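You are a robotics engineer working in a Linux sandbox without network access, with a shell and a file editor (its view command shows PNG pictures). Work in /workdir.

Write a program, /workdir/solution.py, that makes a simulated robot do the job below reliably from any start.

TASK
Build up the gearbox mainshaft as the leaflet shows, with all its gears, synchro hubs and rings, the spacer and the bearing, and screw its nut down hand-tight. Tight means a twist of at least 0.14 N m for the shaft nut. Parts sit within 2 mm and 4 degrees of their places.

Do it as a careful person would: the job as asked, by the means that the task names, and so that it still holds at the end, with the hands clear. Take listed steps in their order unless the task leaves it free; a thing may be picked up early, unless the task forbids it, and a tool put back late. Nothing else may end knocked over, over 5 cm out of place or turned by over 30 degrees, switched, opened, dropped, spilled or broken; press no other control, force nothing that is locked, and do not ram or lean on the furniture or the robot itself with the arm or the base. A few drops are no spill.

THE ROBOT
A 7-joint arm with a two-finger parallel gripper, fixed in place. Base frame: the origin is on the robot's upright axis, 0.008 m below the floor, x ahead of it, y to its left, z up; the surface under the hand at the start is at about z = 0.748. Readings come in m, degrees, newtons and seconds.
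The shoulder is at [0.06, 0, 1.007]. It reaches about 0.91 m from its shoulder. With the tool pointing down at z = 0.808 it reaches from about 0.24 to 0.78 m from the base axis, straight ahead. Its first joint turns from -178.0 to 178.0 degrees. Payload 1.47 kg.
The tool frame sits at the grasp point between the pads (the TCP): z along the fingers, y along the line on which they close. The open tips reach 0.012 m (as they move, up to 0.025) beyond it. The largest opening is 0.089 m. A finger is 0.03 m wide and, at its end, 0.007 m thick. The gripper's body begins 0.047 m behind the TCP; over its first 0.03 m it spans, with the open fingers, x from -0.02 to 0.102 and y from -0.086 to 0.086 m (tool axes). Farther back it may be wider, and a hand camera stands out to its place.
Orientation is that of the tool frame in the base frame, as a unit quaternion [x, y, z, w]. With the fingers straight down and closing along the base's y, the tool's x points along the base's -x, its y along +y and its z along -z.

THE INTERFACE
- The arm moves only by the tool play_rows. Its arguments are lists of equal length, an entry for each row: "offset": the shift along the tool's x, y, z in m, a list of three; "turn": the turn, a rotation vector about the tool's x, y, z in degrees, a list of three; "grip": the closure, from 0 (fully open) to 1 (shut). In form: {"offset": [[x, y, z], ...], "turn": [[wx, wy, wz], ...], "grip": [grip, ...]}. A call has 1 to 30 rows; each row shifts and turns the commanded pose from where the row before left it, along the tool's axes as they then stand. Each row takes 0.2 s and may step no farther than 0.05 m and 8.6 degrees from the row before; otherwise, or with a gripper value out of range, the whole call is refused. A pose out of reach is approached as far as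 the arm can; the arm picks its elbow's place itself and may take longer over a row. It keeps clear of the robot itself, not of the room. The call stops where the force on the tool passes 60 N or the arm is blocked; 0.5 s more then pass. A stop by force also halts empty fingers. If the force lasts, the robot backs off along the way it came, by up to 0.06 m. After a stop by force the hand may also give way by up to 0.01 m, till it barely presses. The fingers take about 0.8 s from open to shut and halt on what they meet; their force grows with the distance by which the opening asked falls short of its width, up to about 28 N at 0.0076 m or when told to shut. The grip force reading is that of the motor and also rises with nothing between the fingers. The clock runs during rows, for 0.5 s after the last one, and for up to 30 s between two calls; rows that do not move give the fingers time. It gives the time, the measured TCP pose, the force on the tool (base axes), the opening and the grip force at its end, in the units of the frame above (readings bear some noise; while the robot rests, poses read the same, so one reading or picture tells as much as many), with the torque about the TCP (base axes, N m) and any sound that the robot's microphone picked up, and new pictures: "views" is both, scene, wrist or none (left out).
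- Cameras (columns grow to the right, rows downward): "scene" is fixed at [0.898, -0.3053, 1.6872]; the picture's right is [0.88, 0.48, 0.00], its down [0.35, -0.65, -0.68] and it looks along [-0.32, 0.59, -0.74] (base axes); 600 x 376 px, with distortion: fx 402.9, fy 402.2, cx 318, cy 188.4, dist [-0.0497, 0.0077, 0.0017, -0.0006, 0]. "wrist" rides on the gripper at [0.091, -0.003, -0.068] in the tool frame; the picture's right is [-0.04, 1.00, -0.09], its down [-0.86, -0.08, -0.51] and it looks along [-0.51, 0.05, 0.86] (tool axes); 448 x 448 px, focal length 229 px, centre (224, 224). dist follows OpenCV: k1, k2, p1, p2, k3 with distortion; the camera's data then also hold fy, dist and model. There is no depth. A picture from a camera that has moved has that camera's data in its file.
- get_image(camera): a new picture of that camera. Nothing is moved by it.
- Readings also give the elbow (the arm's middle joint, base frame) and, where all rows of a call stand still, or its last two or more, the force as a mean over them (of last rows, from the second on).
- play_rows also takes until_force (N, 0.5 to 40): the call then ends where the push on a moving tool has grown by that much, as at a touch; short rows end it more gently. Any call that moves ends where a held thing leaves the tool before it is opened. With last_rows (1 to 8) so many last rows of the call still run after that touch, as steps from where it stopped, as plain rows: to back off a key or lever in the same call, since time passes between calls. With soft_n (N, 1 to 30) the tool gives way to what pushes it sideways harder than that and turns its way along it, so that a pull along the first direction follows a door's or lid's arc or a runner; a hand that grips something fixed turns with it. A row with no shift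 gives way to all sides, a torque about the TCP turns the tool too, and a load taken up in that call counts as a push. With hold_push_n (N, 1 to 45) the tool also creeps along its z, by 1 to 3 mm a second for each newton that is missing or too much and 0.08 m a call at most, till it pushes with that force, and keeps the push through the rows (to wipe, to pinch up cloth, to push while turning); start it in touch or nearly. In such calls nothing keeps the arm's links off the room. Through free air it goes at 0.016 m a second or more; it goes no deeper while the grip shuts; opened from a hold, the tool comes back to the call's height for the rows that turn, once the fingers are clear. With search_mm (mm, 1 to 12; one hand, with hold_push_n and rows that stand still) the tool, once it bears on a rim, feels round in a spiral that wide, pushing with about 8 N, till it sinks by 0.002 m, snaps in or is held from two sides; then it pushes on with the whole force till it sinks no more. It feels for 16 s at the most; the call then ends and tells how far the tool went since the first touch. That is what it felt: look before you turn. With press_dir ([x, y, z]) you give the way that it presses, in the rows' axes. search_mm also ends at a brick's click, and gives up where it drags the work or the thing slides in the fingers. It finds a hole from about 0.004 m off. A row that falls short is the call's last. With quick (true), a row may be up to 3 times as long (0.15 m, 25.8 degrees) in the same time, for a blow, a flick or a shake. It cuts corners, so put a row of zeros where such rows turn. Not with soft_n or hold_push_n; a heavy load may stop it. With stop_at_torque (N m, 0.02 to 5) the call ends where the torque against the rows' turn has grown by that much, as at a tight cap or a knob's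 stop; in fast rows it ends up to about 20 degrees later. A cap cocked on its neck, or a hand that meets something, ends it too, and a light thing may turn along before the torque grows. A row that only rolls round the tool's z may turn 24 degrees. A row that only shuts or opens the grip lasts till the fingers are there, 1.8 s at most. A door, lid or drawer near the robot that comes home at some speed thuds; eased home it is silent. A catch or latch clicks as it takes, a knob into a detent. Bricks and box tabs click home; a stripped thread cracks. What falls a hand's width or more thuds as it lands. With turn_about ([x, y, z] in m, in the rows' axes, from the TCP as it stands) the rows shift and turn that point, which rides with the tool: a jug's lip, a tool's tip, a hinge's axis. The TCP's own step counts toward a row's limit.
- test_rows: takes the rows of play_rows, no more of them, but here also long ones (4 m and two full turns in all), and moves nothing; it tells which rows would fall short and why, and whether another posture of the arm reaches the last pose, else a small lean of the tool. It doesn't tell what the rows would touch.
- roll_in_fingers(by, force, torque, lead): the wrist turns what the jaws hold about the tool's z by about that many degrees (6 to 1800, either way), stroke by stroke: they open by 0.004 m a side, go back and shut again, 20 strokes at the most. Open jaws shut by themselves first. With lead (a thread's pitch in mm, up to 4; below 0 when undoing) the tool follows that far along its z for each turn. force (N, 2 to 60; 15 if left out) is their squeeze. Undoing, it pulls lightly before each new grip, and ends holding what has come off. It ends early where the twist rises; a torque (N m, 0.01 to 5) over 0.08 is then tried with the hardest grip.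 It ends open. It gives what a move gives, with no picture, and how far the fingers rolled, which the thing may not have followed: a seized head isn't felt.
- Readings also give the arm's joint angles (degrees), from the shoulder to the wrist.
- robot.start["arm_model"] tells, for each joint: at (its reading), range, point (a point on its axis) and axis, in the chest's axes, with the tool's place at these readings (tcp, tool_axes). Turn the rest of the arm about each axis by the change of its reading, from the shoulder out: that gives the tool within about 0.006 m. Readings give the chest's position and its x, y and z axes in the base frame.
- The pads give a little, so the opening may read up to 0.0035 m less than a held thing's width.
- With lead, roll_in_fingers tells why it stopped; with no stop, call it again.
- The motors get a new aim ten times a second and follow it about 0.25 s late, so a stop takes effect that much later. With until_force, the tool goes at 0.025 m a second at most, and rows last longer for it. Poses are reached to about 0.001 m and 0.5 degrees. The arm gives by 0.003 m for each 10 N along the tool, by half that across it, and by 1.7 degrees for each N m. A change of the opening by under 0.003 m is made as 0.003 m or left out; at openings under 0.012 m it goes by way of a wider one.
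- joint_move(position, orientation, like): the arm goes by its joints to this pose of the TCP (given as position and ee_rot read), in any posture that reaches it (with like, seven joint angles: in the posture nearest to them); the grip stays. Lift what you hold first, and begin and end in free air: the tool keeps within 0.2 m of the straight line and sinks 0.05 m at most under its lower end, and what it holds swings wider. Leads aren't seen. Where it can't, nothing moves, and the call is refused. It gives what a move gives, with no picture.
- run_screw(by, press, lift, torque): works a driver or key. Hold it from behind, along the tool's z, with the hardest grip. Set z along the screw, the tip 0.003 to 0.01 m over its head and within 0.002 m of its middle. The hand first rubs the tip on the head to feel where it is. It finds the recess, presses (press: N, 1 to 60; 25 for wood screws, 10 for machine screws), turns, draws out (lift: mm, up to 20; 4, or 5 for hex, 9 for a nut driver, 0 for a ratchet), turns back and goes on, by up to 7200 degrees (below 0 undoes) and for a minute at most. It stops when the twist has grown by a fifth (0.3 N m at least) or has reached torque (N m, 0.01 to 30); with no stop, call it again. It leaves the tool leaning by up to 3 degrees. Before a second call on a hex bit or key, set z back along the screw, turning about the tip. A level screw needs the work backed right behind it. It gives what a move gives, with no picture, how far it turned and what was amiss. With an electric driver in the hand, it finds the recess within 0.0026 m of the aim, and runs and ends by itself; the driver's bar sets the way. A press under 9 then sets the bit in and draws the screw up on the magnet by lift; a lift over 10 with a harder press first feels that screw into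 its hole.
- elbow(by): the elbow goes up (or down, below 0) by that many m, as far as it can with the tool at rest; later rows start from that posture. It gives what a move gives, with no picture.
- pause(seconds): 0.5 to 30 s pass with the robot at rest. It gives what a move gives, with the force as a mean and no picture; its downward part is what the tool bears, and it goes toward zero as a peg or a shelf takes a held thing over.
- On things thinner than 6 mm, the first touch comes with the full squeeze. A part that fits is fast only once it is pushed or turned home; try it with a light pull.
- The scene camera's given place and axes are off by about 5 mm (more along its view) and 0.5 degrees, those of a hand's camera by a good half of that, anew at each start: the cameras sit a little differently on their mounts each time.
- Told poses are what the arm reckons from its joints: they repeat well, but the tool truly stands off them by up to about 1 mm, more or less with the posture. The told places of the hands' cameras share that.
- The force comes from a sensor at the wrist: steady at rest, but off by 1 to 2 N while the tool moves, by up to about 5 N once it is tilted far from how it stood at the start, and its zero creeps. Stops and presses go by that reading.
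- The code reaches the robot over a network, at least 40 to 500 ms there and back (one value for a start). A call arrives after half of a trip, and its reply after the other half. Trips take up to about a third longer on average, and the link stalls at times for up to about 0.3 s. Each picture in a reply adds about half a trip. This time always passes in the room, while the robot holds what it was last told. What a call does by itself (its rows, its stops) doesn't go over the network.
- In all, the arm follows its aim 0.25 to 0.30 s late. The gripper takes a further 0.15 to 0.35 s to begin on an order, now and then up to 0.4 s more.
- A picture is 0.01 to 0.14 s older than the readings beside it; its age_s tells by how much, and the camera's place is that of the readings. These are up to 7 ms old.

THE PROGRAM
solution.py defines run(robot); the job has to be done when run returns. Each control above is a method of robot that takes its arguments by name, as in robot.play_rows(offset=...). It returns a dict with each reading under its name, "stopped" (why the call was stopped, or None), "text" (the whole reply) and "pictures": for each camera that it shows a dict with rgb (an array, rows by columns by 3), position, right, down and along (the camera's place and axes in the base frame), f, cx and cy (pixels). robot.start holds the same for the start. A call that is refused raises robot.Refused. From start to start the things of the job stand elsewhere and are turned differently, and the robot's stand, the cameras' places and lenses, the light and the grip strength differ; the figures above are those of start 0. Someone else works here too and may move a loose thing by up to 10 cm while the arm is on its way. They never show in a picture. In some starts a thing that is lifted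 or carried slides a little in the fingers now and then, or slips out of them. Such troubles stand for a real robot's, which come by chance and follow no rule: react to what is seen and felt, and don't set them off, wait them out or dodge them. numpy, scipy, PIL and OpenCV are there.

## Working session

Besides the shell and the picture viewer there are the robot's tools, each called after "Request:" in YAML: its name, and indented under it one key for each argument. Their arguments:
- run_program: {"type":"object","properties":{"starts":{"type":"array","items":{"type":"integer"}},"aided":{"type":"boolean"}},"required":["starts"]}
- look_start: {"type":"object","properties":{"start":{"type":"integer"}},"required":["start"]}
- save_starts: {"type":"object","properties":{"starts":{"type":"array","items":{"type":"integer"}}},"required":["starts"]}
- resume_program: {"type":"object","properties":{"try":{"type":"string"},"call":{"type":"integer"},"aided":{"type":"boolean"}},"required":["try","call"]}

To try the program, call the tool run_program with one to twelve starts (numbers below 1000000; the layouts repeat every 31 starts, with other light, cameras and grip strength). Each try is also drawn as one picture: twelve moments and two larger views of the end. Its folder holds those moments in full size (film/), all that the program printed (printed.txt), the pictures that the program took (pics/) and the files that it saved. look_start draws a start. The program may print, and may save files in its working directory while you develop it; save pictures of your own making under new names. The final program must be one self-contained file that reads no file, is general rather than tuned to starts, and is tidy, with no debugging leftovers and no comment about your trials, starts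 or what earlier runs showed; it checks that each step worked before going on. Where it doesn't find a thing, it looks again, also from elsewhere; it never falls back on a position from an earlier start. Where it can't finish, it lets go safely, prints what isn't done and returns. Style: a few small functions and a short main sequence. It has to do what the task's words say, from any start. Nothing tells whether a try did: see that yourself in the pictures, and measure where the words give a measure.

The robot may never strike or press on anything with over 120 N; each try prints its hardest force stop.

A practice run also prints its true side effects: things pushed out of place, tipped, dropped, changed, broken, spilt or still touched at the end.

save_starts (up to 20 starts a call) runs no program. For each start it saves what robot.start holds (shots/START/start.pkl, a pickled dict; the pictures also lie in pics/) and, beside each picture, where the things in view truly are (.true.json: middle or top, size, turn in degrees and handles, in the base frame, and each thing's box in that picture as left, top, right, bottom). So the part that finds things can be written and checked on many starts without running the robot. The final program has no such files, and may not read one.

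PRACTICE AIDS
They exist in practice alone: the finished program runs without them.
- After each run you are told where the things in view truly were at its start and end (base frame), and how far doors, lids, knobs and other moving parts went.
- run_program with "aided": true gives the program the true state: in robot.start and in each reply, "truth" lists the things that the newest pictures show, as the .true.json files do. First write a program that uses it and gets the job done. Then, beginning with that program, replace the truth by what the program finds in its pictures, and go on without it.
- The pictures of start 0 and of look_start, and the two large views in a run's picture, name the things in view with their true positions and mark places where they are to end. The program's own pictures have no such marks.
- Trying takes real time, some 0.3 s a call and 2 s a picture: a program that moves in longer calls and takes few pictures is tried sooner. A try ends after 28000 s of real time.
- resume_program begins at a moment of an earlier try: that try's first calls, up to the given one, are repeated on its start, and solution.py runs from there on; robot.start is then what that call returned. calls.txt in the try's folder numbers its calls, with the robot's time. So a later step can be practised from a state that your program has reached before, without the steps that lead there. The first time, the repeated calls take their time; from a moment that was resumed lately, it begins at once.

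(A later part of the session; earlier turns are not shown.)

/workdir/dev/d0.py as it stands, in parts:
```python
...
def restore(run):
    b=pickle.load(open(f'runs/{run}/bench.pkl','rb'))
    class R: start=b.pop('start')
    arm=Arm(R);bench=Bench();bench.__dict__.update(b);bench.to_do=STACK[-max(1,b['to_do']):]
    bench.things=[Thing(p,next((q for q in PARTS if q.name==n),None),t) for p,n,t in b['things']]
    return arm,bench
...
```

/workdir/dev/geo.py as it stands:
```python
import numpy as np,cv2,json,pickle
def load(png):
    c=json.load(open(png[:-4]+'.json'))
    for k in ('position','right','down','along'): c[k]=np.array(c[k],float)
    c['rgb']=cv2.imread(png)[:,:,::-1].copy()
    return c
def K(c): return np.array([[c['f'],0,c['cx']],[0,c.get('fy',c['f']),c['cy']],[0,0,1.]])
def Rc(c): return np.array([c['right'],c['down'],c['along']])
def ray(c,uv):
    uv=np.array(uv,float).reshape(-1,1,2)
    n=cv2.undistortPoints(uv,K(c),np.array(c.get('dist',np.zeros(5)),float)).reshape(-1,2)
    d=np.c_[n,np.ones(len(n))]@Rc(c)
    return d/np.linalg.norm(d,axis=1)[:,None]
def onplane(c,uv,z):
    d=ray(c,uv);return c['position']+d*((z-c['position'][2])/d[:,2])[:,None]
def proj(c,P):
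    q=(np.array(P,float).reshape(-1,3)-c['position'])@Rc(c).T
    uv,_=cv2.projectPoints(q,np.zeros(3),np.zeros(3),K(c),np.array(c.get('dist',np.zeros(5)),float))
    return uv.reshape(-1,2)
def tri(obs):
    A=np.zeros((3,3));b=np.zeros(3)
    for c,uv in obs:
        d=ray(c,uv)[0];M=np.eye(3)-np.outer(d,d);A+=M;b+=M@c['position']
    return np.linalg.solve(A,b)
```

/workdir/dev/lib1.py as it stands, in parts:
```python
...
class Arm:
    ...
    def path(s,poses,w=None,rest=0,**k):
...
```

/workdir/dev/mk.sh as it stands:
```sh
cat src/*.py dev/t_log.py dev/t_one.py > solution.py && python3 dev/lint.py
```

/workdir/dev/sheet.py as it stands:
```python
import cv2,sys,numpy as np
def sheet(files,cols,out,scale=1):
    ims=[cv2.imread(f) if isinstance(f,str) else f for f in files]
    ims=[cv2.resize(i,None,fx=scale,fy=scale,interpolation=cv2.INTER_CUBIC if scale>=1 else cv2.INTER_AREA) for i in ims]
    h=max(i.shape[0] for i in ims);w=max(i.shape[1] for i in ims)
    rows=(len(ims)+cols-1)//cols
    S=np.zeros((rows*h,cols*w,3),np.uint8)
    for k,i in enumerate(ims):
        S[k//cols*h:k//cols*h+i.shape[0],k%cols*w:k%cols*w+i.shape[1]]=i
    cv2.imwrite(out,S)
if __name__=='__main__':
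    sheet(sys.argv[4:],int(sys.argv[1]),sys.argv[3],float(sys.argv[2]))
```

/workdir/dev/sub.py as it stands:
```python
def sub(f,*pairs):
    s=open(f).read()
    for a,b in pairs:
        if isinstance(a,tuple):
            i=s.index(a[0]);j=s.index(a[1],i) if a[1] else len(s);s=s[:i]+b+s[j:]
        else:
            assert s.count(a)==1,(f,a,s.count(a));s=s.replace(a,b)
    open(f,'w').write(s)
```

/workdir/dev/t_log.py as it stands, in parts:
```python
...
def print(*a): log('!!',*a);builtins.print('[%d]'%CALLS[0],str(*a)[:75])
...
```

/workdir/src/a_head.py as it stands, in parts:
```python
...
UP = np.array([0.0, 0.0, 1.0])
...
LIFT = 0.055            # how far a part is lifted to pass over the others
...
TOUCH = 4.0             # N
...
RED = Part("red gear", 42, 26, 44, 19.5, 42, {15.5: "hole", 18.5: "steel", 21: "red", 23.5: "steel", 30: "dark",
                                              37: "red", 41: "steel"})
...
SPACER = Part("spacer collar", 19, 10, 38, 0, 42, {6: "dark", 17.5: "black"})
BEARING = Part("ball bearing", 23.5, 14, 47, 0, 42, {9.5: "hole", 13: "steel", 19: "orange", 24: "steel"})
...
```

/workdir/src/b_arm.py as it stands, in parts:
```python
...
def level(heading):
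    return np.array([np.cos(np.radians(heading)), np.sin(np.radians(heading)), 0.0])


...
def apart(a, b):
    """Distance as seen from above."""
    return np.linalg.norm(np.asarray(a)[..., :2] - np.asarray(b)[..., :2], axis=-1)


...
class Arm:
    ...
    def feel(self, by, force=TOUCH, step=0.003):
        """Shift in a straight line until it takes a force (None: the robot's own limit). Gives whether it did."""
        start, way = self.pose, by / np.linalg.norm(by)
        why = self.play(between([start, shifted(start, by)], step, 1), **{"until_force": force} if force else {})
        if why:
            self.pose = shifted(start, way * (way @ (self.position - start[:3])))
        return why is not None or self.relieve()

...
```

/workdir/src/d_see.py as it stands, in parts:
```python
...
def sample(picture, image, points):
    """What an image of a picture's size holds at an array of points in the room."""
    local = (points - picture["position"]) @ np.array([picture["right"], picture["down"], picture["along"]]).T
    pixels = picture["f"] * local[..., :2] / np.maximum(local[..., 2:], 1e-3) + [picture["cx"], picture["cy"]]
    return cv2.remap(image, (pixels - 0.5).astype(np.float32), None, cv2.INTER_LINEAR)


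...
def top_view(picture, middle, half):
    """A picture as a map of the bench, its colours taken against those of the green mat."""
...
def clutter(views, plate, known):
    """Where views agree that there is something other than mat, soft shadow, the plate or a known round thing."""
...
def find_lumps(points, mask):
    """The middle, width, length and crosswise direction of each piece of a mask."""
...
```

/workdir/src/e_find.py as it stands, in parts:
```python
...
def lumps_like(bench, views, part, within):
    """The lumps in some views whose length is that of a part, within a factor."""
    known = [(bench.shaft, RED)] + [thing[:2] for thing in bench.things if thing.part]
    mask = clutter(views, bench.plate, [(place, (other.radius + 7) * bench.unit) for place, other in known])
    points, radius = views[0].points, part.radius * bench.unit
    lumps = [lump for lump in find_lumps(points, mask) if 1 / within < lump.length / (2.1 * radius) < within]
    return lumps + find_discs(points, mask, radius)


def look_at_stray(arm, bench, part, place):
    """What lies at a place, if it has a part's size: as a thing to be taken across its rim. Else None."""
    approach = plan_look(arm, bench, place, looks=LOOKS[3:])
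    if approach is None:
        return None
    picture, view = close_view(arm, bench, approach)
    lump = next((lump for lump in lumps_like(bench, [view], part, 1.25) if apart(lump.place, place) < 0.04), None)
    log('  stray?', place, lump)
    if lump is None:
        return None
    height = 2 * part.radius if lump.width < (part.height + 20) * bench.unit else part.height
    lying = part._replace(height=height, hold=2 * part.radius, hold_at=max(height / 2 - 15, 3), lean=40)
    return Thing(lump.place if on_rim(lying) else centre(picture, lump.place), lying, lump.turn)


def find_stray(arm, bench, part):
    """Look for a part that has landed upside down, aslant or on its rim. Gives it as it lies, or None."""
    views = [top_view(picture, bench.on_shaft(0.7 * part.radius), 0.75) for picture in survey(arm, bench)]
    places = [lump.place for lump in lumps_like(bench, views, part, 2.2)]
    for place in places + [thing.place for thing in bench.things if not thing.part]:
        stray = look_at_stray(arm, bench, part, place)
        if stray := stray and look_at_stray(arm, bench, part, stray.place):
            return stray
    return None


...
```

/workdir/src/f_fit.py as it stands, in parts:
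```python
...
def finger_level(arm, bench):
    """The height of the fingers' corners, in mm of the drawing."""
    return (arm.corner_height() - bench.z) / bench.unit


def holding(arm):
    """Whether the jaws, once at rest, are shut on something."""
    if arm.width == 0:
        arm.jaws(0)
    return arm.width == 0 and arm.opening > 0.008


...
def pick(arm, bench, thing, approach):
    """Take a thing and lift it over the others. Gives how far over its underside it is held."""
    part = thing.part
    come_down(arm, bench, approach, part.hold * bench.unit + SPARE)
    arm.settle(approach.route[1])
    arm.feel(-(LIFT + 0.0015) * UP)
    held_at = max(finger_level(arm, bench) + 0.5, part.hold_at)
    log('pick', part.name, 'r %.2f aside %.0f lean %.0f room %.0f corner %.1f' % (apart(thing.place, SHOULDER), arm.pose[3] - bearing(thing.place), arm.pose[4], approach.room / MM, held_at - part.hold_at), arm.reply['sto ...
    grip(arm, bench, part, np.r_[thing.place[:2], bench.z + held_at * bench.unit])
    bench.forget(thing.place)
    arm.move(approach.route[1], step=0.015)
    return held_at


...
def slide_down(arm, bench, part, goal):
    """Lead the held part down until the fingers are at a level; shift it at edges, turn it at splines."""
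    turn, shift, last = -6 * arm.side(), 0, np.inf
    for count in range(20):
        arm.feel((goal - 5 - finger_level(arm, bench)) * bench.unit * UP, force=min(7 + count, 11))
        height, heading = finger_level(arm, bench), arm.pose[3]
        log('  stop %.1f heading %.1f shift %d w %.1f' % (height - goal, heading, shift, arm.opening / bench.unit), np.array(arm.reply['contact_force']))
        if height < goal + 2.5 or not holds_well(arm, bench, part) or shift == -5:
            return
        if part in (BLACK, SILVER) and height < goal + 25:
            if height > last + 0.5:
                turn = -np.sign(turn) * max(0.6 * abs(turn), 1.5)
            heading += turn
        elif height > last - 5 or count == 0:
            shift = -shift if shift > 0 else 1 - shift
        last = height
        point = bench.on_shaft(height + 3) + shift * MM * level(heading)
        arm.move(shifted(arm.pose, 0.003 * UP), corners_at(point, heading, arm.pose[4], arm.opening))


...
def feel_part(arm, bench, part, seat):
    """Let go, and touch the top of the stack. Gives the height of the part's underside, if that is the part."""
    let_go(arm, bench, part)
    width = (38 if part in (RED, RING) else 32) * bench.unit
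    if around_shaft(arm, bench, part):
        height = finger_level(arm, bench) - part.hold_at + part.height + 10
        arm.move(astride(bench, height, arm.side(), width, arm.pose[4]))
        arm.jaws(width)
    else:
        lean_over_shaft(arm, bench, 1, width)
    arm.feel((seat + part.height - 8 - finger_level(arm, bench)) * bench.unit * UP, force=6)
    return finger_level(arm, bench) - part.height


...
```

```bash
cd /workdir && cat > dev/d11.py <<'E'
from d0 import *
from geo import load
out=[]
for run,part,xy,ids in (('035_start32',BEARING,(.52,.132),(1077,1118,1163,1199)),('035_start43',SPACER,(.366,.289),(790,873,919,1176))):
    arm,bench=restore(run)
    for i in ids:
        p=load(f'runs/{run}/pics/{i}_wrist.png')
        v=top_view(p,np.r_[p['position'][:2],bench.z+.016],.15)
        known = [(bench.shaft, RED)] + [thing[:2] for thing in bench.things if thing.part]
        m=clutter([v], bench.plate, [(place, (other.radius + 7) * bench.unit) for place, other in known])
        print(run,i,p['position'],2*part.radius*bench.unit,[(l.place[:2],round(l.width,3),round(l.length,3),round(l.turn)) for l in find_lumps(v.points,m) if apart(l.place,xy)<.04])
        im=sample(p,p['rgb'],v.points)[...,::-1].copy();im=np.clip(im*1.8,0,255).astype(np.uint8);im2=im.copy();im2[m]=(0,0,255)
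        out+=[cv2.resize(x[35:-35,35:-35],(300,300),interpolation=0) for x in (im,im2)]
sheet(out,8,'dev/s2.png',.6)
E
cd /workdir && PYTHONPATH=dev python3 dev/d11.py
```

```text
Traceback (most recent call last):
  File "/workdir/dev/d11.py", line 1, in <module>
    from d0 import *
  File "/workdir/dev/d0.py", line 2, in <module>
    import numpy as np,cv2
ModuleNotFoundError: No module named 'cv2'
```

View /workdir/dev/s2.png

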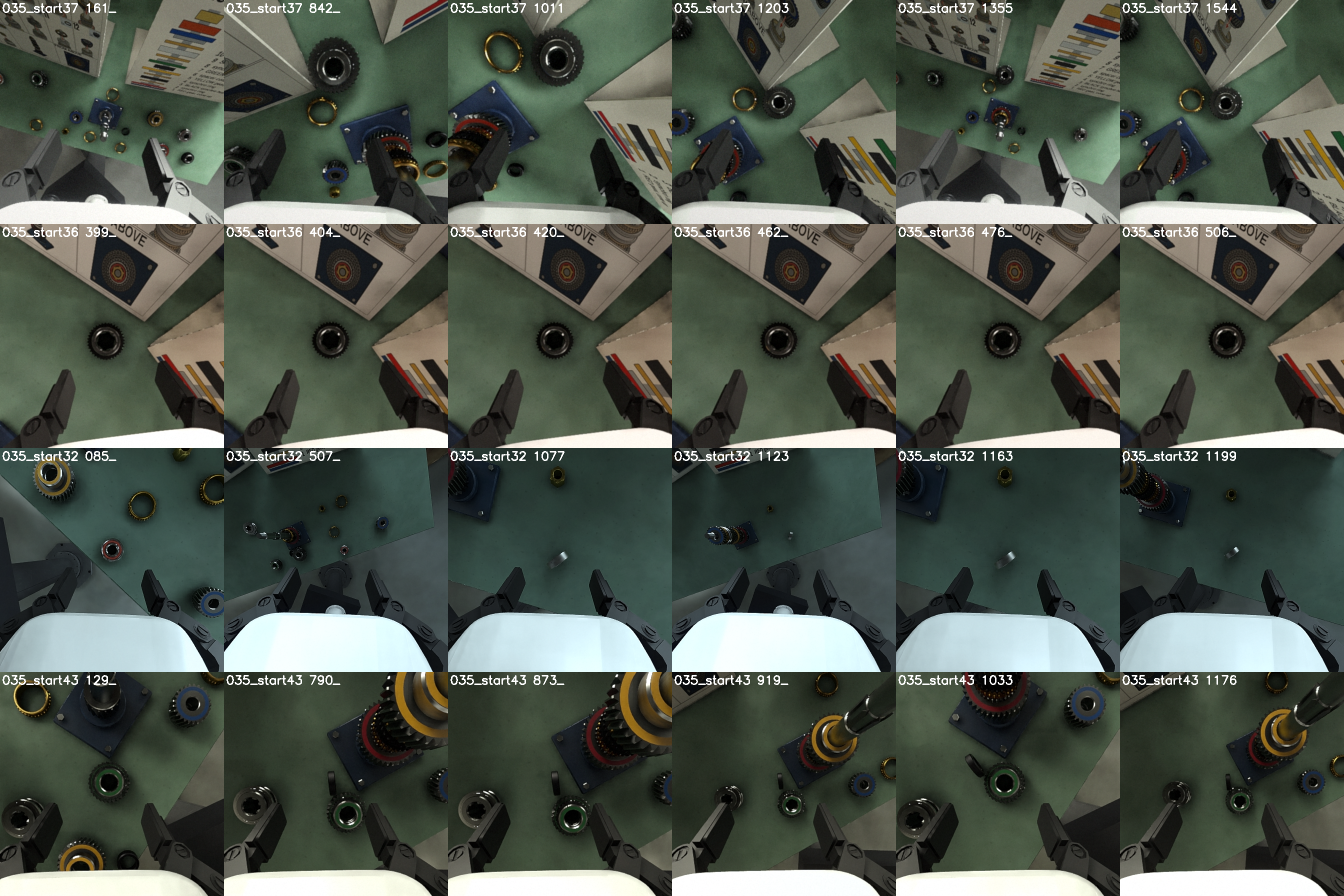

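```bash
cd /workdir && python3 dev/d11.py
```

```text
035_start32 1077 [0.5355 0.1441 0.9294] 0.04539171899473357 [(array([0.5216, 0.1353]), np.float64(0.015), np.float64(0.036), -86)]
035_start32 1118 [0.608  0.2644 0.93  ] 0.04539171899473357 []
035_start32 1163 [0.5364 0.144  0.9297] 0.04539171899473357 [(array([0.5224, 0.1355]), np.float64(0.015), np.float64(0.036), -85)]
035_start32 1199 [0.5269 0.135  1.0047] 0.04539171899473357 [(array([0.5231, 0.1353]), np.float64(0.018), np.float64(0.036), -86)]
035_start43 790 [0.3743 0.2885 0.9304] 0.03878645377563406 [(array([0.3717, 0.2873]), np.float64(0.014), np.float64(0.038), -80)]
035_start43 873 [0.3807 0.2903 0.9306] 0.03878645377563406 [(array([0.3765, 0.2903]), np.float64(0.013), np.float64(0.037), -79)]
035_start43 919 [0.3781 0.2913 1.0061] 0.03878645377563406 [(array([0.3769, 0.2891]), np.float64(0.013), np.float64(0.039), -78)]
035_start43 1176 [0.3689 0.2906 1.0056] 0.03878645377563406 [(array([0.3676, 0.2889]), np.float64(0.015), np.float64(0.036), -79)]
```

View /workdir/dev/s2.png

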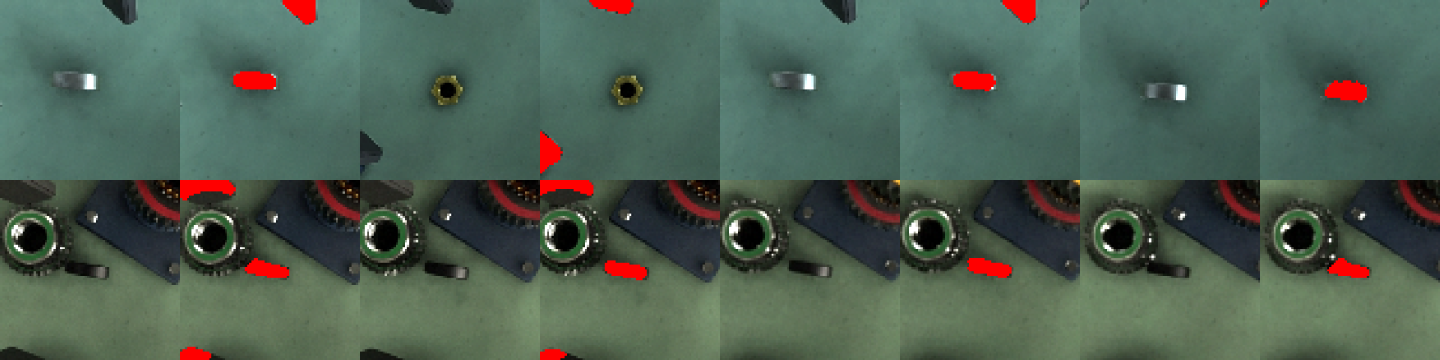

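```bash
cd /workdir && python3 - <<'E'
import sys;sys.path.insert(0,'dev')
from sub import sub
sub('src/e_find.py',("lump.length / (2.1 * radius) < within]","lump.length / (2 * radius) < within]"),
    ("lumps_like(bench, [view], part, 1.25)","lumps_like(bench, [view], part, 1.35)"),
    ("lumps_like(bench, views, part, 2.2)","lumps_like(bench, views, part, 2.3)"))
sub('src/f_fit.py',("    arm.feel(-(LIFT + 0.0015) * UP)\n    held_at","    feel_down(arm, bench, part.hold_at - 1.5)\n    held_at"),
 ("def holding(arm):",'''def feel_down(arm, bench, lowest, force=TOUCH):
    """Lower the hand until it touches, or its fingers are at a level. Gives their level."""
    arm.feel((lowest - finger_level(arm, bench)) * bench.unit * UP, force)
    return finger_level(arm, bench)


def holding(arm):'''),
 ("    feel_down(arm, bench, part.hold_at - 1.5)\n    held_at = max(finger_level(arm, bench) + 0.5, part.hold_at)","    held_at = max(feel_down(arm, bench, part.hold_at - 1.5) + 0.5, part.hold_at)"),
 ("""        arm.feel((goal - 5 - finger_level(arm, bench)) * bench.unit * UP, force=min(7 + count, 11))
        height, heading = finger_level(arm, bench), arm.pose[3]
""","""        height, heading = feel_down(arm, bench, goal - 5, force=min(7 + count, 11)), arm.pose[3]
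"""),
 ("""    arm.feel((seat + part.height - 8 - finger_level(arm, bench)) * bench.unit * UP, force=6)
    return finger_level(arm, bench) - part.height
""","""    return feel_down(arm, bench, seat + part.height - 8, force=6) - part.height
"""))
E
sh dev/mk.sh
```

```text
unused: {'time'} lines 1204 long [1204]
```

Request:
run_program:
  starts: [217,218,219,220,221,222,223,224,225,226,227,228]

```text
start 217: the program ran to its end; ended at 1305 s after 490 calls; force stops 0; side effects: none; picture: runs/036_start217/film.png
truly, at the start (base frame, m): red ringed gear middle [0.276, 0.409, 0.761], turned -134.0 degrees; synchro ring middle [0.387, 0.649, 0.753], turned -159.0 degrees; black synchro hub middle [0.437, 0.289, 0.759], turned 135.0 degrees; synchro ring middle [0.532, 0.538, 0.753], turned -141.0 degrees; yellow ringed gear middle [0.765, 0.219, 0.765], turned 155.0 degrees; spacer collar middle [0.195, 0.513, 0.753], turned 33.0 degrees; green ringed gear middle [0.517, 0.294, 0.76], turned -20.0 degrees; synchro ring middle [0.648, 0.202, 0.753], turned -4.0 degrees; silver synchro hub middle [0.322, 0.568, 0.759], turned 26.0 degrees; synchro ring middle [0.643, 0.286, 0.753], turned -95.0 degrees; blue ringed gear middle [0.689, 0.378, 0.76], turned 116.0 degrees; ball bearing middle [0.779, 0.083, 0.755], turned -86.0 degrees; shaft nut middle [0.379, 0.465, 0.755], turned 83.0 degrees
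truly, at the end (base frame, m): red ringed gear middle [0.477, 0.413, 0.796], turned -69.0 degrees; yellow ringed gear middle [0.477, 0.413, 0.848], turned -161.0 degrees; green ringed gear middle [0.477, 0.413, 0.887], turned -48.0 degrees; synchro ring middle [0.477, 0.413, 0.922], turned 8.0 degrees; silver synchro hub middle [0.477, 0.413, 0.911], turned 25.0 degrees; blue ringed gear middle [0.477, 0.413, 0.934], turned 139.0 degrees; ball bearing middle [0.477, 0.413, 0.953], turned -31.0 degrees; shaft nut middle [0.477, 0.413, 0.968], turned -132.0 degrees
[490] The mainshaft is built up and its nut is tight.

start 218: the program ran to its end; ended at 1155 s after 480 calls; force stops 0; side effects: none; picture: runs/036_start218/film.png
truly, at the start (base frame, m): red ringed gear middle [0.762, 0.071, 0.757], turned -171.0 degrees; synchro ring middle [0.285, 0.745, 0.749], turned -115.0 degrees; black synchro hub middle [0.243, 0.56, 0.755], turned 45.0 degrees; synchro ring middle [0.022, 0.626, 0.749], turned 9.0 degrees; yellow ringed gear middle [0.367, 0.231, 0.761], turned -37.0 degrees; spacer collar middle [0.346, 0.343, 0.749], turned -108.0 degrees; green ringed gear middle [0.252, 0.412, 0.756], turned 129.0 degrees; synchro ring middle [0.522, 0.175, 0.749], turned -89.0 degrees; silver synchro hub middle [0.396, 0.568, 0.755], turned -48.0 degrees; synchro ring middle [0.658, 0.19, 0.749], turned 134.0 degrees; blue ringed gear middle [0.636, -0.02, 0.756], turned 127.0 degrees; ball bearing middle [0.456, 0.097, 0.751], turned 57.0 degrees; shaft nut middle [0.6, 0.263, 0.751], turned 25.0 degrees
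truly, at the end (base frame, m): red ringed gear middle [0.438, 0.353, 0.792], turned -126.0 degrees; black synchro hub middle [0.437, 0.353, 0.815], turned 10.0 degrees; yellow ringed gear middle [0.437, 0.353, 0.842], turned 91.0 degrees; green ringed gear middle [0.437, 0.353, 0.88], turned -166.0 degrees; silver synchro hub middle [0.437, 0.353, 0.903], turned -109.0 degrees; synchro ring middle [0.437, 0.354, 0.914], turned 153.0 degrees; blue ringed gear middle [0.437, 0.353, 0.925], turned 149.0 degrees; ball bearing middle [0.437, 0.353, 0.944], turned -27.0 degrees; shaft nut middle [0.437, 0.353, 0.959], turned -125.0 degrees
[480] The mainshaft is built up and its nut is tight.

start 219: the program ran to its end; ended at 1590 s after 582 calls; force stops 0; side effects: none; picture: runs/036_start219/film.png
truly, at the start (base frame, m): red ringed gear middle [0.661, 0.123, 0.752], turned 14.0 degrees; synchro ring middle [0.289, 0.448, 0.744], turned -101.0 degrees; black synchro hub middle [0.147, 0.396, 0.75], turned -126.0 degrees; synchro ring middle [0.73, 0.027, 0.744], turned 106.0 degrees; yellow ringed gear middle [0.568, 0.363, 0.757], turned 19.0 degrees; spacer collar middle [0.185, 0.333, 0.744], turned -73.0 degrees; green ringed gear middle [0.334, 0.166, 0.752], turned 143.0 degrees; synchro ring middle [0.273, 0.263, 0.744], turned -34.0 degrees; silver synchro hub middle [0.413, 0.074, 0.75], turned 45.0 degrees; synchro ring middle [0.007, 0.543, 0.744], turned 75.0 degrees; blue ringed gear middle [0.19, 0.549, 0.752], turned 146.0 degrees; ball bearing middle [0.435, 0.219, 0.746], turned 92.0 degrees; shaft nut middle [0.454, 0.424, 0.746], turned -95.0 degrees
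truly, at the end (base frame, m): red ringed gear middle [0.349, 0.363, 0.791], turned 70.0 degrees; synchro ring middle [0.348, 0.363, 0.927], turned 167.0 degrees; yellow ringed gear middle [0.348, 0.363, 0.847], turned 33.0 degrees; green ringed gear middle [0.348, 0.362, 0.889], turned -103.0 degrees; silver synchro hub middle [0.348, 0.363, 0.914], turned -48.0 degrees; blue ringed gear middle [0.348, 0.363, 0.939], turned 86.0 degrees; ball bearing middle [0.348, 0.363, 0.96], turned 15.0 degrees; shaft nut middle [0.348, 0.362, 0.976], turned -98.0 degrees
[349] silver hub: stopped in row 24: the held thing left the tool; the commanded 
[502] shaft nut: stopped in row 4: the held thing left the tool; the commanded po
[582] The mainshaft is built up and its nut is tight.

start 220: the program ran to its end; ended at 1295 s after 549 calls; force stops 0; side effects: none; picture: runs/036_start220/film.png
truly, at the start (base frame, m): red ringed gear middle [0.816, 0.094, 0.753], turned -14.0 degrees; synchro ring middle [0.332, 0.334, 0.745], turned 48.0 degrees; black synchro hub middle [0.47, 0.168, 0.751], turned -6.0 degrees; synchro ring middle [0.804, -0.146, 0.745], turned 66.0 degrees; yellow ringed gear middle [0.656, 0.012, 0.757], turned 111.0 degrees; spacer collar middle [0.42, 0.371, 0.745], turned -145.0 degrees; green ringed gear middle [0.3, 0.535, 0.752], turned 166.0 degrees; synchro ring middle [0.509, 0.012, 0.745], turned -130.0 degrees; silver synchro hub middle [0.417, 0.287, 0.751], turned -163.0 degrees; synchro ring middle [0.7, -0.102, 0.745], turned -162.0 degrees; blue ringed gear middle [0.232, 0.665, 0.752], turned -93.0 degrees; ball bearing middle [0.419, 0.5, 0.747], turned 51.0 degrees; shaft nut middle [0.554, 0.105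, 0.747], turned -122.0 degrees
truly, at the end (base frame, m): red ringed gear middle [0.546, 0.262, 0.79], turned -19.0 degrees; synchro ring middle [0.546, 0.261, 0.919], turned 125.0 degrees; yellow ringed gear middle [0.546, 0.262, 0.843], turned 156.0 degrees; green ringed gear middle [0.546, 0.262, 0.883], turned 162.0 degrees; silver synchro hub middle [0.546, 0.261, 0.907], turned -173.0 degrees; blue ringed gear middle [0.546, 0.262, 0.931], turned -154.0 degrees; ball bearing middle [0.546, 0.262, 0.951], turned 34.0 degrees; shaft nut middle [0.546, 0.262, 0.966], turned 40.0 degrees
[292] spacer collar: the jaws missed it
[549] The mainshaft is built up and its nut is tight.

start 221: the program ran to its end; ended at 1394 s after 604 calls; force stops 0; side effects: none; picture: runs/036_start221/film.png
truly, at the start (base frame, m): red ringed gear middle [0.708, 0.06, 0.755], turned 162.0 degrees; synchro ring middle [0.611, 0.394, 0.748], turned 31.0 degrees; black synchro hub middle [0.381, 0.642, 0.754], turned -111.0 degrees; synchro ring middle [0.563, 0.285, 0.748], turned 41.0 degrees; yellow ringed gear middle [0.334, 0.443, 0.759], turned 28.0 degrees; spacer collar middle [0.834, 0.157, 0.748], turned 98.0 degrees; green ringed gear middle [0.7, 0.235, 0.755], turned 144.0 degrees; synchro ring middle [0.709, 0.43, 0.748], turned -125.0 degrees; silver synchro hub middle [0.202, 0.537, 0.754], turned -35.0 degrees; synchro ring middle [0.206, 0.662, 0.748], turned 82.0 degrees; blue ringed gear middle [0.426, 0.297, 0.755], turned -172.0 degrees; ball bearing middle [0.515, 0.2, 0.75], turned 30.0 degrees; shaft nut middle [0.248, 0.757, 0.75], turned 133.0 degrees
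truly, at the end (base frame, m): red ringed gear middle [0.487, 0.402, 0.789], turned -159.0 degrees; synchro ring middle [0.487, 0.401, 0.909], turned 29.0 degrees; yellow ringed gear middle [0.487, 0.402, 0.838], turned 63.0 degrees; green ringed gear middle [0.487, 0.402, 0.876], turned 177.0 degrees; silver synchro hub middle [0.487, 0.402, 0.898], turned -105.0 degrees; blue ringed gear middle [0.487, 0.402, 0.92], turned 168.0 degrees; ball bearing middle [0.487, 0.402, 0.938], turned -6.0 degrees; shaft nut middle [0.486, 0.402, 0.952], turned 18.0 degrees
[242] yellow gear: stopped in row 4: the held thing left the tool; the commanded 
[439] blue gear: stopped in row 15: the held thing left the tool; the commanded p
[604] The mainshaft is built up and its nut is tight.

start 222: the program ran to its end; ended at 1372 s after 557 calls; force stops 0; side effects: none; picture: runs/036_start222/film.png
truly, at the start (base frame, m): red ringed gear middle [0.467, 0.516, 0.763], turned -4.0 degrees; synchro ring middle [0.591, 0.075, 0.755], turned -102.0 degrees; black synchro hub middle [0.468, 0.17, 0.761], turned 164.0 degrees; synchro ring middle [0.544, 0.419, 0.755], turned -153.0 degrees; yellow ringed gear middle [0.634, 0.181, 0.767], turned -170.0 degrees; spacer collar middle [0.461, 0.347, 0.755], turned -57.0 degrees; green ringed gear middle [0.329, 0.319, 0.762], turned -48.0 degrees; synchro ring middle [0.09, 0.693, 0.755], turned 12.0 degrees; silver synchro hub middle [0.076, 0.56, 0.761], turned 97.0 degrees; synchro ring middle [0.415, 0.239, 0.755], turned -82.0 degrees; blue ringed gear middle [0.533, 0.294, 0.762], turned -122.0 degrees; ball bearing middle [-0.062, 0.64, 0.757], turned 142.0 degrees; shaft nut middle [0.162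, 0.484, 0.757], turned 63.0 degrees
truly, at the end (base frame, m): red ringed gear middle [0.328, 0.459, 0.8], turned 6.0 degrees; synchro ring middle [0.328, 0.46, 0.931], turned -13.0 degrees; yellow ringed gear middle [0.328, 0.459, 0.854], turned -153.0 degrees; green ringed gear middle [0.327, 0.459, 0.894], turned -116.0 degrees; silver synchro hub middle [0.328, 0.459, 0.919], turned 81.0 degrees; blue ringed gear middle [0.327, 0.459, 0.943], turned -105.0 degrees; ball bearing middle [0.328, 0.459, 0.964], turned 94.0 degrees; shaft nut middle [0.328, 0.459, 0.979], turned -85.0 degrees
[220] synchro ring: stopped in row 4: the held thing left the tool; the commanded
[448] blue gear: stopped in row 8: the held thing left the tool; the commanded po
[557] The mainshaft is built up and its nut is tight.

start 223: the program ran to its end; ended at 1443 s after 629 calls; force stops 0; side effects: none; picture: runs/036_start223/film.png
truly, at the start (base frame, m): red ringed gear middle [0.501, 0.046, 0.747], turned 118.0 degrees; synchro ring middle [0.291, 0.315, 0.739], turned -28.0 degrees; black synchro hub middle [0.583, -0.07, 0.745], turned -173.0 degrees; synchro ring middle [0.151, 0.504, 0.739], turned 107.0 degrees; yellow ringed gear middle [0.558, 0.276, 0.751], turned 162.0 degrees; spacer collar middle [0.432, 0.231, 0.739], turned 48.0 degrees; green ringed gear middle [0.302, 0.626, 0.746], turned 29.0 degrees; synchro ring middle [0.364, 0.18, 0.739], turned 25.0 degrees; silver synchro hub middle [0.633, 0.043, 0.745], turned 127.0 degrees; synchro ring middle [0.49, 0.398, 0.739], turned -30.0 degrees; blue ringed gear middle [0.314, 0.421, 0.746], turned -141.0 degrees; ball bearing middle [0.185, 0.724, 0.741], turned -151.0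 degrees; shaft nut middle [0.228, 0.404, 0.741], turned 40.0 degrees
truly, at the end (base frame, m): red ringed gear middle [0.412, 0.351, 0.783], turned -126.0 degrees; synchro ring middle [0.412, 0.352, 0.818], turned -14.0 degrees; black synchro hub middle [0.412, 0.352, 0.806], turned -57.0 degrees; synchro ring middle [0.412, 0.351, 0.794], turned 24.0 degrees; yellow ringed gear middle [0.412, 0.352, 0.834], turned 153.0 degrees; green ringed gear middle [0.412, 0.351, 0.873], turned -5.0 degrees; synchro ring middle [0.412, 0.352, 0.909], turned 154.0 degrees; silver synchro hub middle [0.412, 0.351, 0.897], turned 180.0 degrees; synchro ring middle [0.413, 0.351, 0.884], turned -94.0 degrees; blue ringed gear middle [0.412, 0.352, 0.92], turned -99.0 degrees; ball bearing middle [0.412, 0.351, 0.939], turned 155.0 degrees; shaft nut middle [0.412, 0.351, 0.954], turned -88.0 degrees
[151] red gear: stopped in row 4: the held thing left the tool; the commanded pos
[276] black hub: the jaws missed it
[629] The mainshaft is built up and its nut is tight.

start 224: the program ran to its end; ended at 1517 s after 587 calls; force stops 0; side effects: none; picture: runs/036_start224/film.png
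truly, at the start (base frame, m): red ringed gear middle [0.264, 0.266, 0.758], turned 10.0 degrees; synchro ring middle [0.705, 0.188, 0.75], turned -150.0 degrees; black synchro hub middle [0.91, 0.022, 0.756], turned 92.0 degrees; synchro ring middle [0.404, 0.3, 0.75], turned -90.0 degrees; yellow ringed gear middle [0.543, 0.078, 0.762], turned -51.0 degrees; spacer collar middle [0.734, 0.117, 0.75], turned 68.0 degrees; green ringed gear middle [0.327, 0.4, 0.757], turned -115.0 degrees; synchro ring middle [0.145, 0.404, 0.75], turned 107.0 degrees; silver synchro hub middle [0.836, 0.05, 0.756], turned -155.0 degrees; synchro ring middle [0.71, -0.029, 0.75], turned 73.0 degrees; blue ringed gear middle [0.44, 0.164, 0.757], turned -82.0 degrees; ball bearing middle [0.874, 0.16, 0.752], turned 14.0 degrees; shaft nut middle [0.618, 0.336, 0.752], turned 138.0 degrees
truly, at the end (base frame, m): red ringed gear middle [0.56, 0.233, 0.793], turned -119.0 degrees; black synchro hub middle [0.56, 0.233, 0.816], turned 149.0 degrees; yellow ringed gear middle [0.56, 0.233, 0.844], turned -88.0 degrees; green ringed gear middle [0.56, 0.233, 0.882], turned -72.0 degrees; silver synchro hub middle [0.56, 0.233, 0.905], turned -151.0 degrees; synchro ring middle [0.56, 0.233, 0.917], turned 101.0 degrees; blue ringed gear middle [0.56, 0.234, 0.928], turned -128.0 degrees; ball bearing middle [0.56, 0.233, 0.947], turned 10.0 degrees; shaft nut middle [0.56, 0.233, 0.962], turned 7.0 degrees
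[332] synchro ring: the jaws missed it
[472] ball bearing: stopped in row 12: the held thing left the tool; the commande
[587] The mainshaft is built up and its nut is tight.

start 225: the program ran to its end; ended at 1431 s after 514 calls; force stops 0; side effects: none; picture: runs/036_start225/film.png
truly, at the start (base frame, m): red ringed gear middle [0.768, 0.051, 0.761], turned -166.0 degrees; synchro ring middle [0.302, 0.345, 0.754], turned 20.0 degrees; black synchro hub middle [0.57, 0.158, 0.759], turned -83.0 degrees; synchro ring middle [0.626, 0.245, 0.754], turned -166.0 degrees; yellow ringed gear middle [0.412, 0.202, 0.765], turned -142.0 degrees; spacer collar middle [0.305, 0.443, 0.754], turned 95.0 degrees; green ringed gear middle [0.675, -0.064, 0.761], turned -139.0 degrees; synchro ring middle [0.739, 0.204, 0.754], turned -142.0 degrees; silver synchro hub middle [0.584, 0.319, 0.759], turned 8.0 degrees; synchro ring middle [0.705, 0.131, 0.754], turned 151.0 degrees; blue ringed gear middle [0.166, 0.591, 0.761], turned -74.0 degrees; ball bearing middle [0.391, 0.383, 0.756], turned -143.0 degrees; shaft nut middle [0.33, 0.561, 0.756], turned 25.0 degrees
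truly, at the end (base frame, m): red ringed gear middle [0.484, 0.301, 0.795], turned -148.0 degrees; black synchro hub middle [0.484, 0.301, 0.817], turned -114.0 degrees; yellow ringed gear middle [0.484, 0.301, 0.843], turned 163.0 degrees; green ringed gear middle [0.484, 0.301, 0.88], turned -88.0 degrees; silver synchro hub middle [0.484, 0.301, 0.902], turned 3.0 degrees; synchro ring middle [0.484, 0.301, 0.913], turned 169.0 degrees; blue ringed gear middle [0.484, 0.301, 0.923], turned -135.0 degrees; ball bearing middle [0.484, 0.301, 0.942], turned -106.0 degrees; shaft nut middle [0.484, 0.301, 0.956], turned -81.0 degrees
[189] black hub: it does not sit right in the fingers
[514] The mainshaft is built up and its nut is tight.

start 226: the program ran to its end; ended at 1104 s after 468 calls; force stops 0; side effects: none; picture: runs/036_start226/film.png
truly, at the start (base frame, m): red ringed gear middle [0.642, 0.446, 0.753], turned -63.0 degrees; synchro ring middle [0.394, 0.298, 0.745], turned -126.0 degrees; black synchro hub middle [0.317, 0.678, 0.751], turned 104.0 degrees; synchro ring middle [0.591, 0.354, 0.745], turned 57.0 degrees; yellow ringed gear middle [0.713, 0.192, 0.757], turned 154.0 degrees; spacer collar middle [0.162, 0.63, 0.745], turned 76.0 degrees; green ringed gear middle [0.36, 0.398, 0.753], turned -59.0 degrees; synchro ring middle [0.558, 0.264, 0.745], turned -3.0 degrees; silver synchro hub middle [0.803, 0.298, 0.751], turned 159.0 degrees; synchro ring middle [0.474, 0.311, 0.745], turned -163.0 degrees; blue ringed gear middle [0.516, 0.523, 0.753], turned -61.0 degrees; ball bearing middle [0.668, 0.312, 0.747], turned -127.0 degrees; shaft nut middle [0.168, 0.566, 0.747], turned -87.0 degrees
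truly, at the end (base frame, m): red ringed gear middle [0.502, 0.415, 0.79], turned -45.0 degrees; yellow ringed gear middle [0.502, 0.415, 0.844], turned 173.0 degrees; green ringed gear middle [0.502, 0.415, 0.885], turned -37.0 degrees; synchro ring middle [0.502, 0.415, 0.922], turned -22.0 degrees; silver synchro hub middle [0.502, 0.415, 0.909], turned -156.0 degrees; blue ringed gear middle [0.502, 0.415, 0.934], turned -41.0 degrees; ball bearing middle [0.502, 0.415, 0.954], turned -95.0 degrees; shaft nut middle [0.502, 0.415, 0.97], turned -128.0 degrees
[468] The mainshaft is built up and its nut is tight.

start 227: the program ran to its end; ended at 1535 s after 570 calls; force stops 0; side effects: none; picture: runs/036_start227/film.png
truly, at the start (base frame, m): red ringed gear middle [0.549, -0.426, 0.757], turned 96.0 degrees; synchro ring middle [0.315, -0.646, 0.749], turned 148.0 degrees; black synchro hub middle [0.679, -0.33, 0.755], turned 102.0 degrees; synchro ring middle [0.431, -0.365, 0.749], turned 131.0 degrees; yellow ringed gear middle [0.143, -0.587, 0.762], turned -121.0 degrees; spacer collar middle [0.398, -0.278, 0.749], turned 42.0 degrees; green ringed gear middle [0.064, -0.651, 0.757], turned 46.0 degrees; synchro ring middle [0.239, -0.432, 0.749], turned -70.0 degrees; silver synchro hub middle [0.63, -0.235, 0.755], turned -100.0 degrees; synchro ring middle [0.104, -0.495, 0.749], turned 80.0 degrees; blue ringed gear middle [-0.04, -0.734, 0.757], turned -41.0 degrees; ball bearing middle [0.46, -0.468, 0.751], turned 57.0 degrees; shaft nut middle [0.463, -0.312, 0.751], turned 119.0 degrees
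truly, at the end (base frame, m): red ringed gear middle [0.308, -0.538, 0.796], turned 77.0 degrees; synchro ring middle [0.308, -0.538, 0.808], turned 145.0 degrees; black synchro hub middle [0.308, -0.538, 0.822], turned 151.0 degrees; synchro ring middle [0.308, -0.539, 0.835], turned 162.0 degrees; yellow ringed gear middle [0.308, -0.538, 0.852], turned -119.0 degrees; green ringed gear middle [0.308, -0.538, 0.895], turned 77.0 degrees; synchro ring middle [0.308, -0.538, 0.906], turned -52.0 degrees; silver synchro hub middle [0.308, -0.538, 0.92], turned -146.0 degrees; synchro ring middle [0.307, -0.539, 0.933], turned 43.0 degrees; blue ringed gear middle [0.308, -0.538, 0.946], turned -26.0 degrees; ball bearing middle [0.308, -0.538, 0.967], turned 59.0 degrees; shaft nut middle [0.308, -0.538, 0.983], turned 67.0 degrees; mainshaft chart middle [0.317, -0.875, 0.867], turned -137.0 degrees
[264] black hub: out of reach
[364] green gear: the jaws missed it
[570] The mainshaft is built up and its nut is tight.

start 228: the program ran to its end; ended at 1237 s after 538 calls; force stops 0; side effects: none; picture: runs/036_start228/film.png
truly, at the start (base frame, m): red ringed gear middle [0.671, 0.273, 0.756], turned -120.0 degrees; synchro ring middle [0.35, 0.41, 0.748], turned -158.0 degrees; black synchro hub middle [0.126, 0.531, 0.754], turned 2.0 degrees; synchro ring middle [0.008, 0.536, 0.748], turned -143.0 degrees; yellow ringed gear middle [0.854, 0.099, 0.761], turned 57.0 degrees; spacer collar middle [0.197, 0.508, 0.748], turned 128.0 degrees; green ringed gear middle [0.332, 0.493, 0.756], turned 46.0 degrees; synchro ring middle [0.491, 0.253, 0.748], turned 35.0 degrees; silver synchro hub middle [0.429, 0.303, 0.754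], turned 103.0 degrees; synchro ring middle [0.551, 0.336, 0.748], turned -64.0 degrees; blue ringed gear middle [0.197, 0.661, 0.756], turned -165.0 degrees; ball bearing middle [0.685, 0.123, 0.75], turned 103.0 degrees; shaft nut middle [0.617, 0.368, 0.75], turned 29.0 degrees
truly, at the end (base frame, m): red ringed gear middle [0.471, 0.418, 0.794], turned -90.0 degrees; black synchro hub middle [0.472, 0.418, 0.819], turned -31.0 degrees; yellow ringed gear middle [0.472, 0.418, 0.849], turned 119.0 degrees; green ringed gear middle [0.471, 0.418, 0.89], turned 63.0 degrees; synchro ring middle [0.472, 0.418, 0.928], turned 28.0 degrees; silver synchro hub middle [0.471, 0.418, 0.915], turned 88.0 degrees; blue ringed gear middle [0.472, 0.418, 0.94], turned 171.0 degrees; ball bearing middle [0.471, 0.418, 0.96], turned 137.0 degrees; shaft nut middle [0.471, 0.418, 0.976], turned 68.0 degrees; mainshaft chart middle [0.77, 0.498, 0.872], turned -27.0 degrees
[398] synchro ring: the jaws missed it
[538] The mainshaft is built up and its nut is tight.
```

```bash
cd /workdir; grep -B4 -A8 'out of reach' runs/036_start227/log.txt | cut -c1-260; for s in 220 223 224 225 227 228; do echo == $s; grep -B2 -A2 -E 'missed|sit right' runs/036_start$s/log.txt | cut -c1-140; done; grep -h 'top off' runs/036*/log.txt | awk '{print $5}' | sort -n | uniq -c | tr '\n' ';'
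```

```text
[259]   stop 20.4 heading -131.3 shift 0 w 58.0 [-2.2  5.5 -2.2]
[261]   stop 20.6 heading -125.3 shift 0 w 58.0 [-4.2 11.1 -0.1]
[263]   stop 20.1 heading -119.3 shift 0 w 58.0 [-2.7  5.2 -2. ]
[264] SHORT n: row 2 (row 2: the arm is stretched; short by 0.001 m and 5.0 degrees) [ 0.308 -0.54   0.861] [-76.6  72.8  -5.2  24.4  34.  115.8  44.9]
[264] !! black hub: out of reach
[268]   top off by -0.1
[280] pick synchro ring r 0.52 aside 69 lean 42 room 15 corner 0.0 False
[284]   width 53.4
[285]   route [0.211 0.211 0.155 0.   ]
[292]   stop 0.5 heading 54.7 shift 0 w 53.4 [-0.5  1.  -0.1]
[296]   top off by -0.1
[308] pick yellow gear r 0.59 aside -106 lean 45 room 11 corner 0.0 False
[312]   width 73.2
== 220
[288] pick spacer collar r 0.52 aside 74 lean 42 room 22 corner 0.4 True
[291]   width 0.0
[292] !! spacer collar: the jaws missed it
[299]   top off by -7.9
[344] pick spacer collar r 0.43 aside -25 lean 42 room 18 corner 0.3 True
== 223
[273] pick black hub r 0.53 aside -80 lean 43 room 17 corner 0.2 False
[275]   width 0.0
[276] !! black hub: the jaws missed it
[286]   top off by -8.2
[331] pick black hub r 0.54 aside 84 lean 43 room 26 corner 0.0 False
== 224
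[327] pick synchro ring r 0.67 aside -124 lean 42 room 41 corner 0.4 False
[331]   width 0.0
[332] !! synchro ring: the jaws missed it
[340]   top off by -3.2
[370] pick synchro ring r 0.64 aside -115 lean 42 room 37 corner 0.3 False
== 225
[186] pick black hub r 0.53 aside -80 lean 43 room 35 corner 5.4 True
[188]   width 59.0
[189] !! black hub: it does not sit right in the fingers
[191]   set down at [0.534 0.15  0.749]
[191]   route [0.034 0.034 0.004 0.   ]
== 227
[359] pick green gear r 0.65 aside 117 lean 41 room 36 corner 18.0 True
[363]   width 0.0
[364] !! green gear: the jaws missed it
[373]   top off by -8.3
[403] pick green gear r 0.72 aside -130 lean 41 room 25 corner 0.0 False
== 228
[393] pick synchro ring r 0.50 aside -62 lean 42 room 35 corner 0.2 True
[397]   width 0.0
[398] !! synchro ring: the jaws missed it
[405]   top off by -6.1
[442] pick synchro ring r 0.55 aside -86 lean 42 room 33 corner 0.1 False
      1 -14.9;      1 -9.6;      1 -9.0;      1 -8.3;      1 -8.2;      2 -7.9;      2 -7.5;      1 -7.4;      1 -7.3;      1 -6.1;      1 -5.9;      1 -3.2;      3 -0.5;     10 -0.4;     15 -0.3;     24 -0.2;     34 -0.1;     16 -0.0;     10 0.0;     20 0.1;      7 0.2;      4 0.3;      1 0.4;      1 4.7;      1 5.9;      1 6.0;      1 8.7;      1 8.9;      1 9.2;      1 9.4;      1 9.5;      1 10.7;      1 10.8;      1 11.1;      1 11.4;
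```

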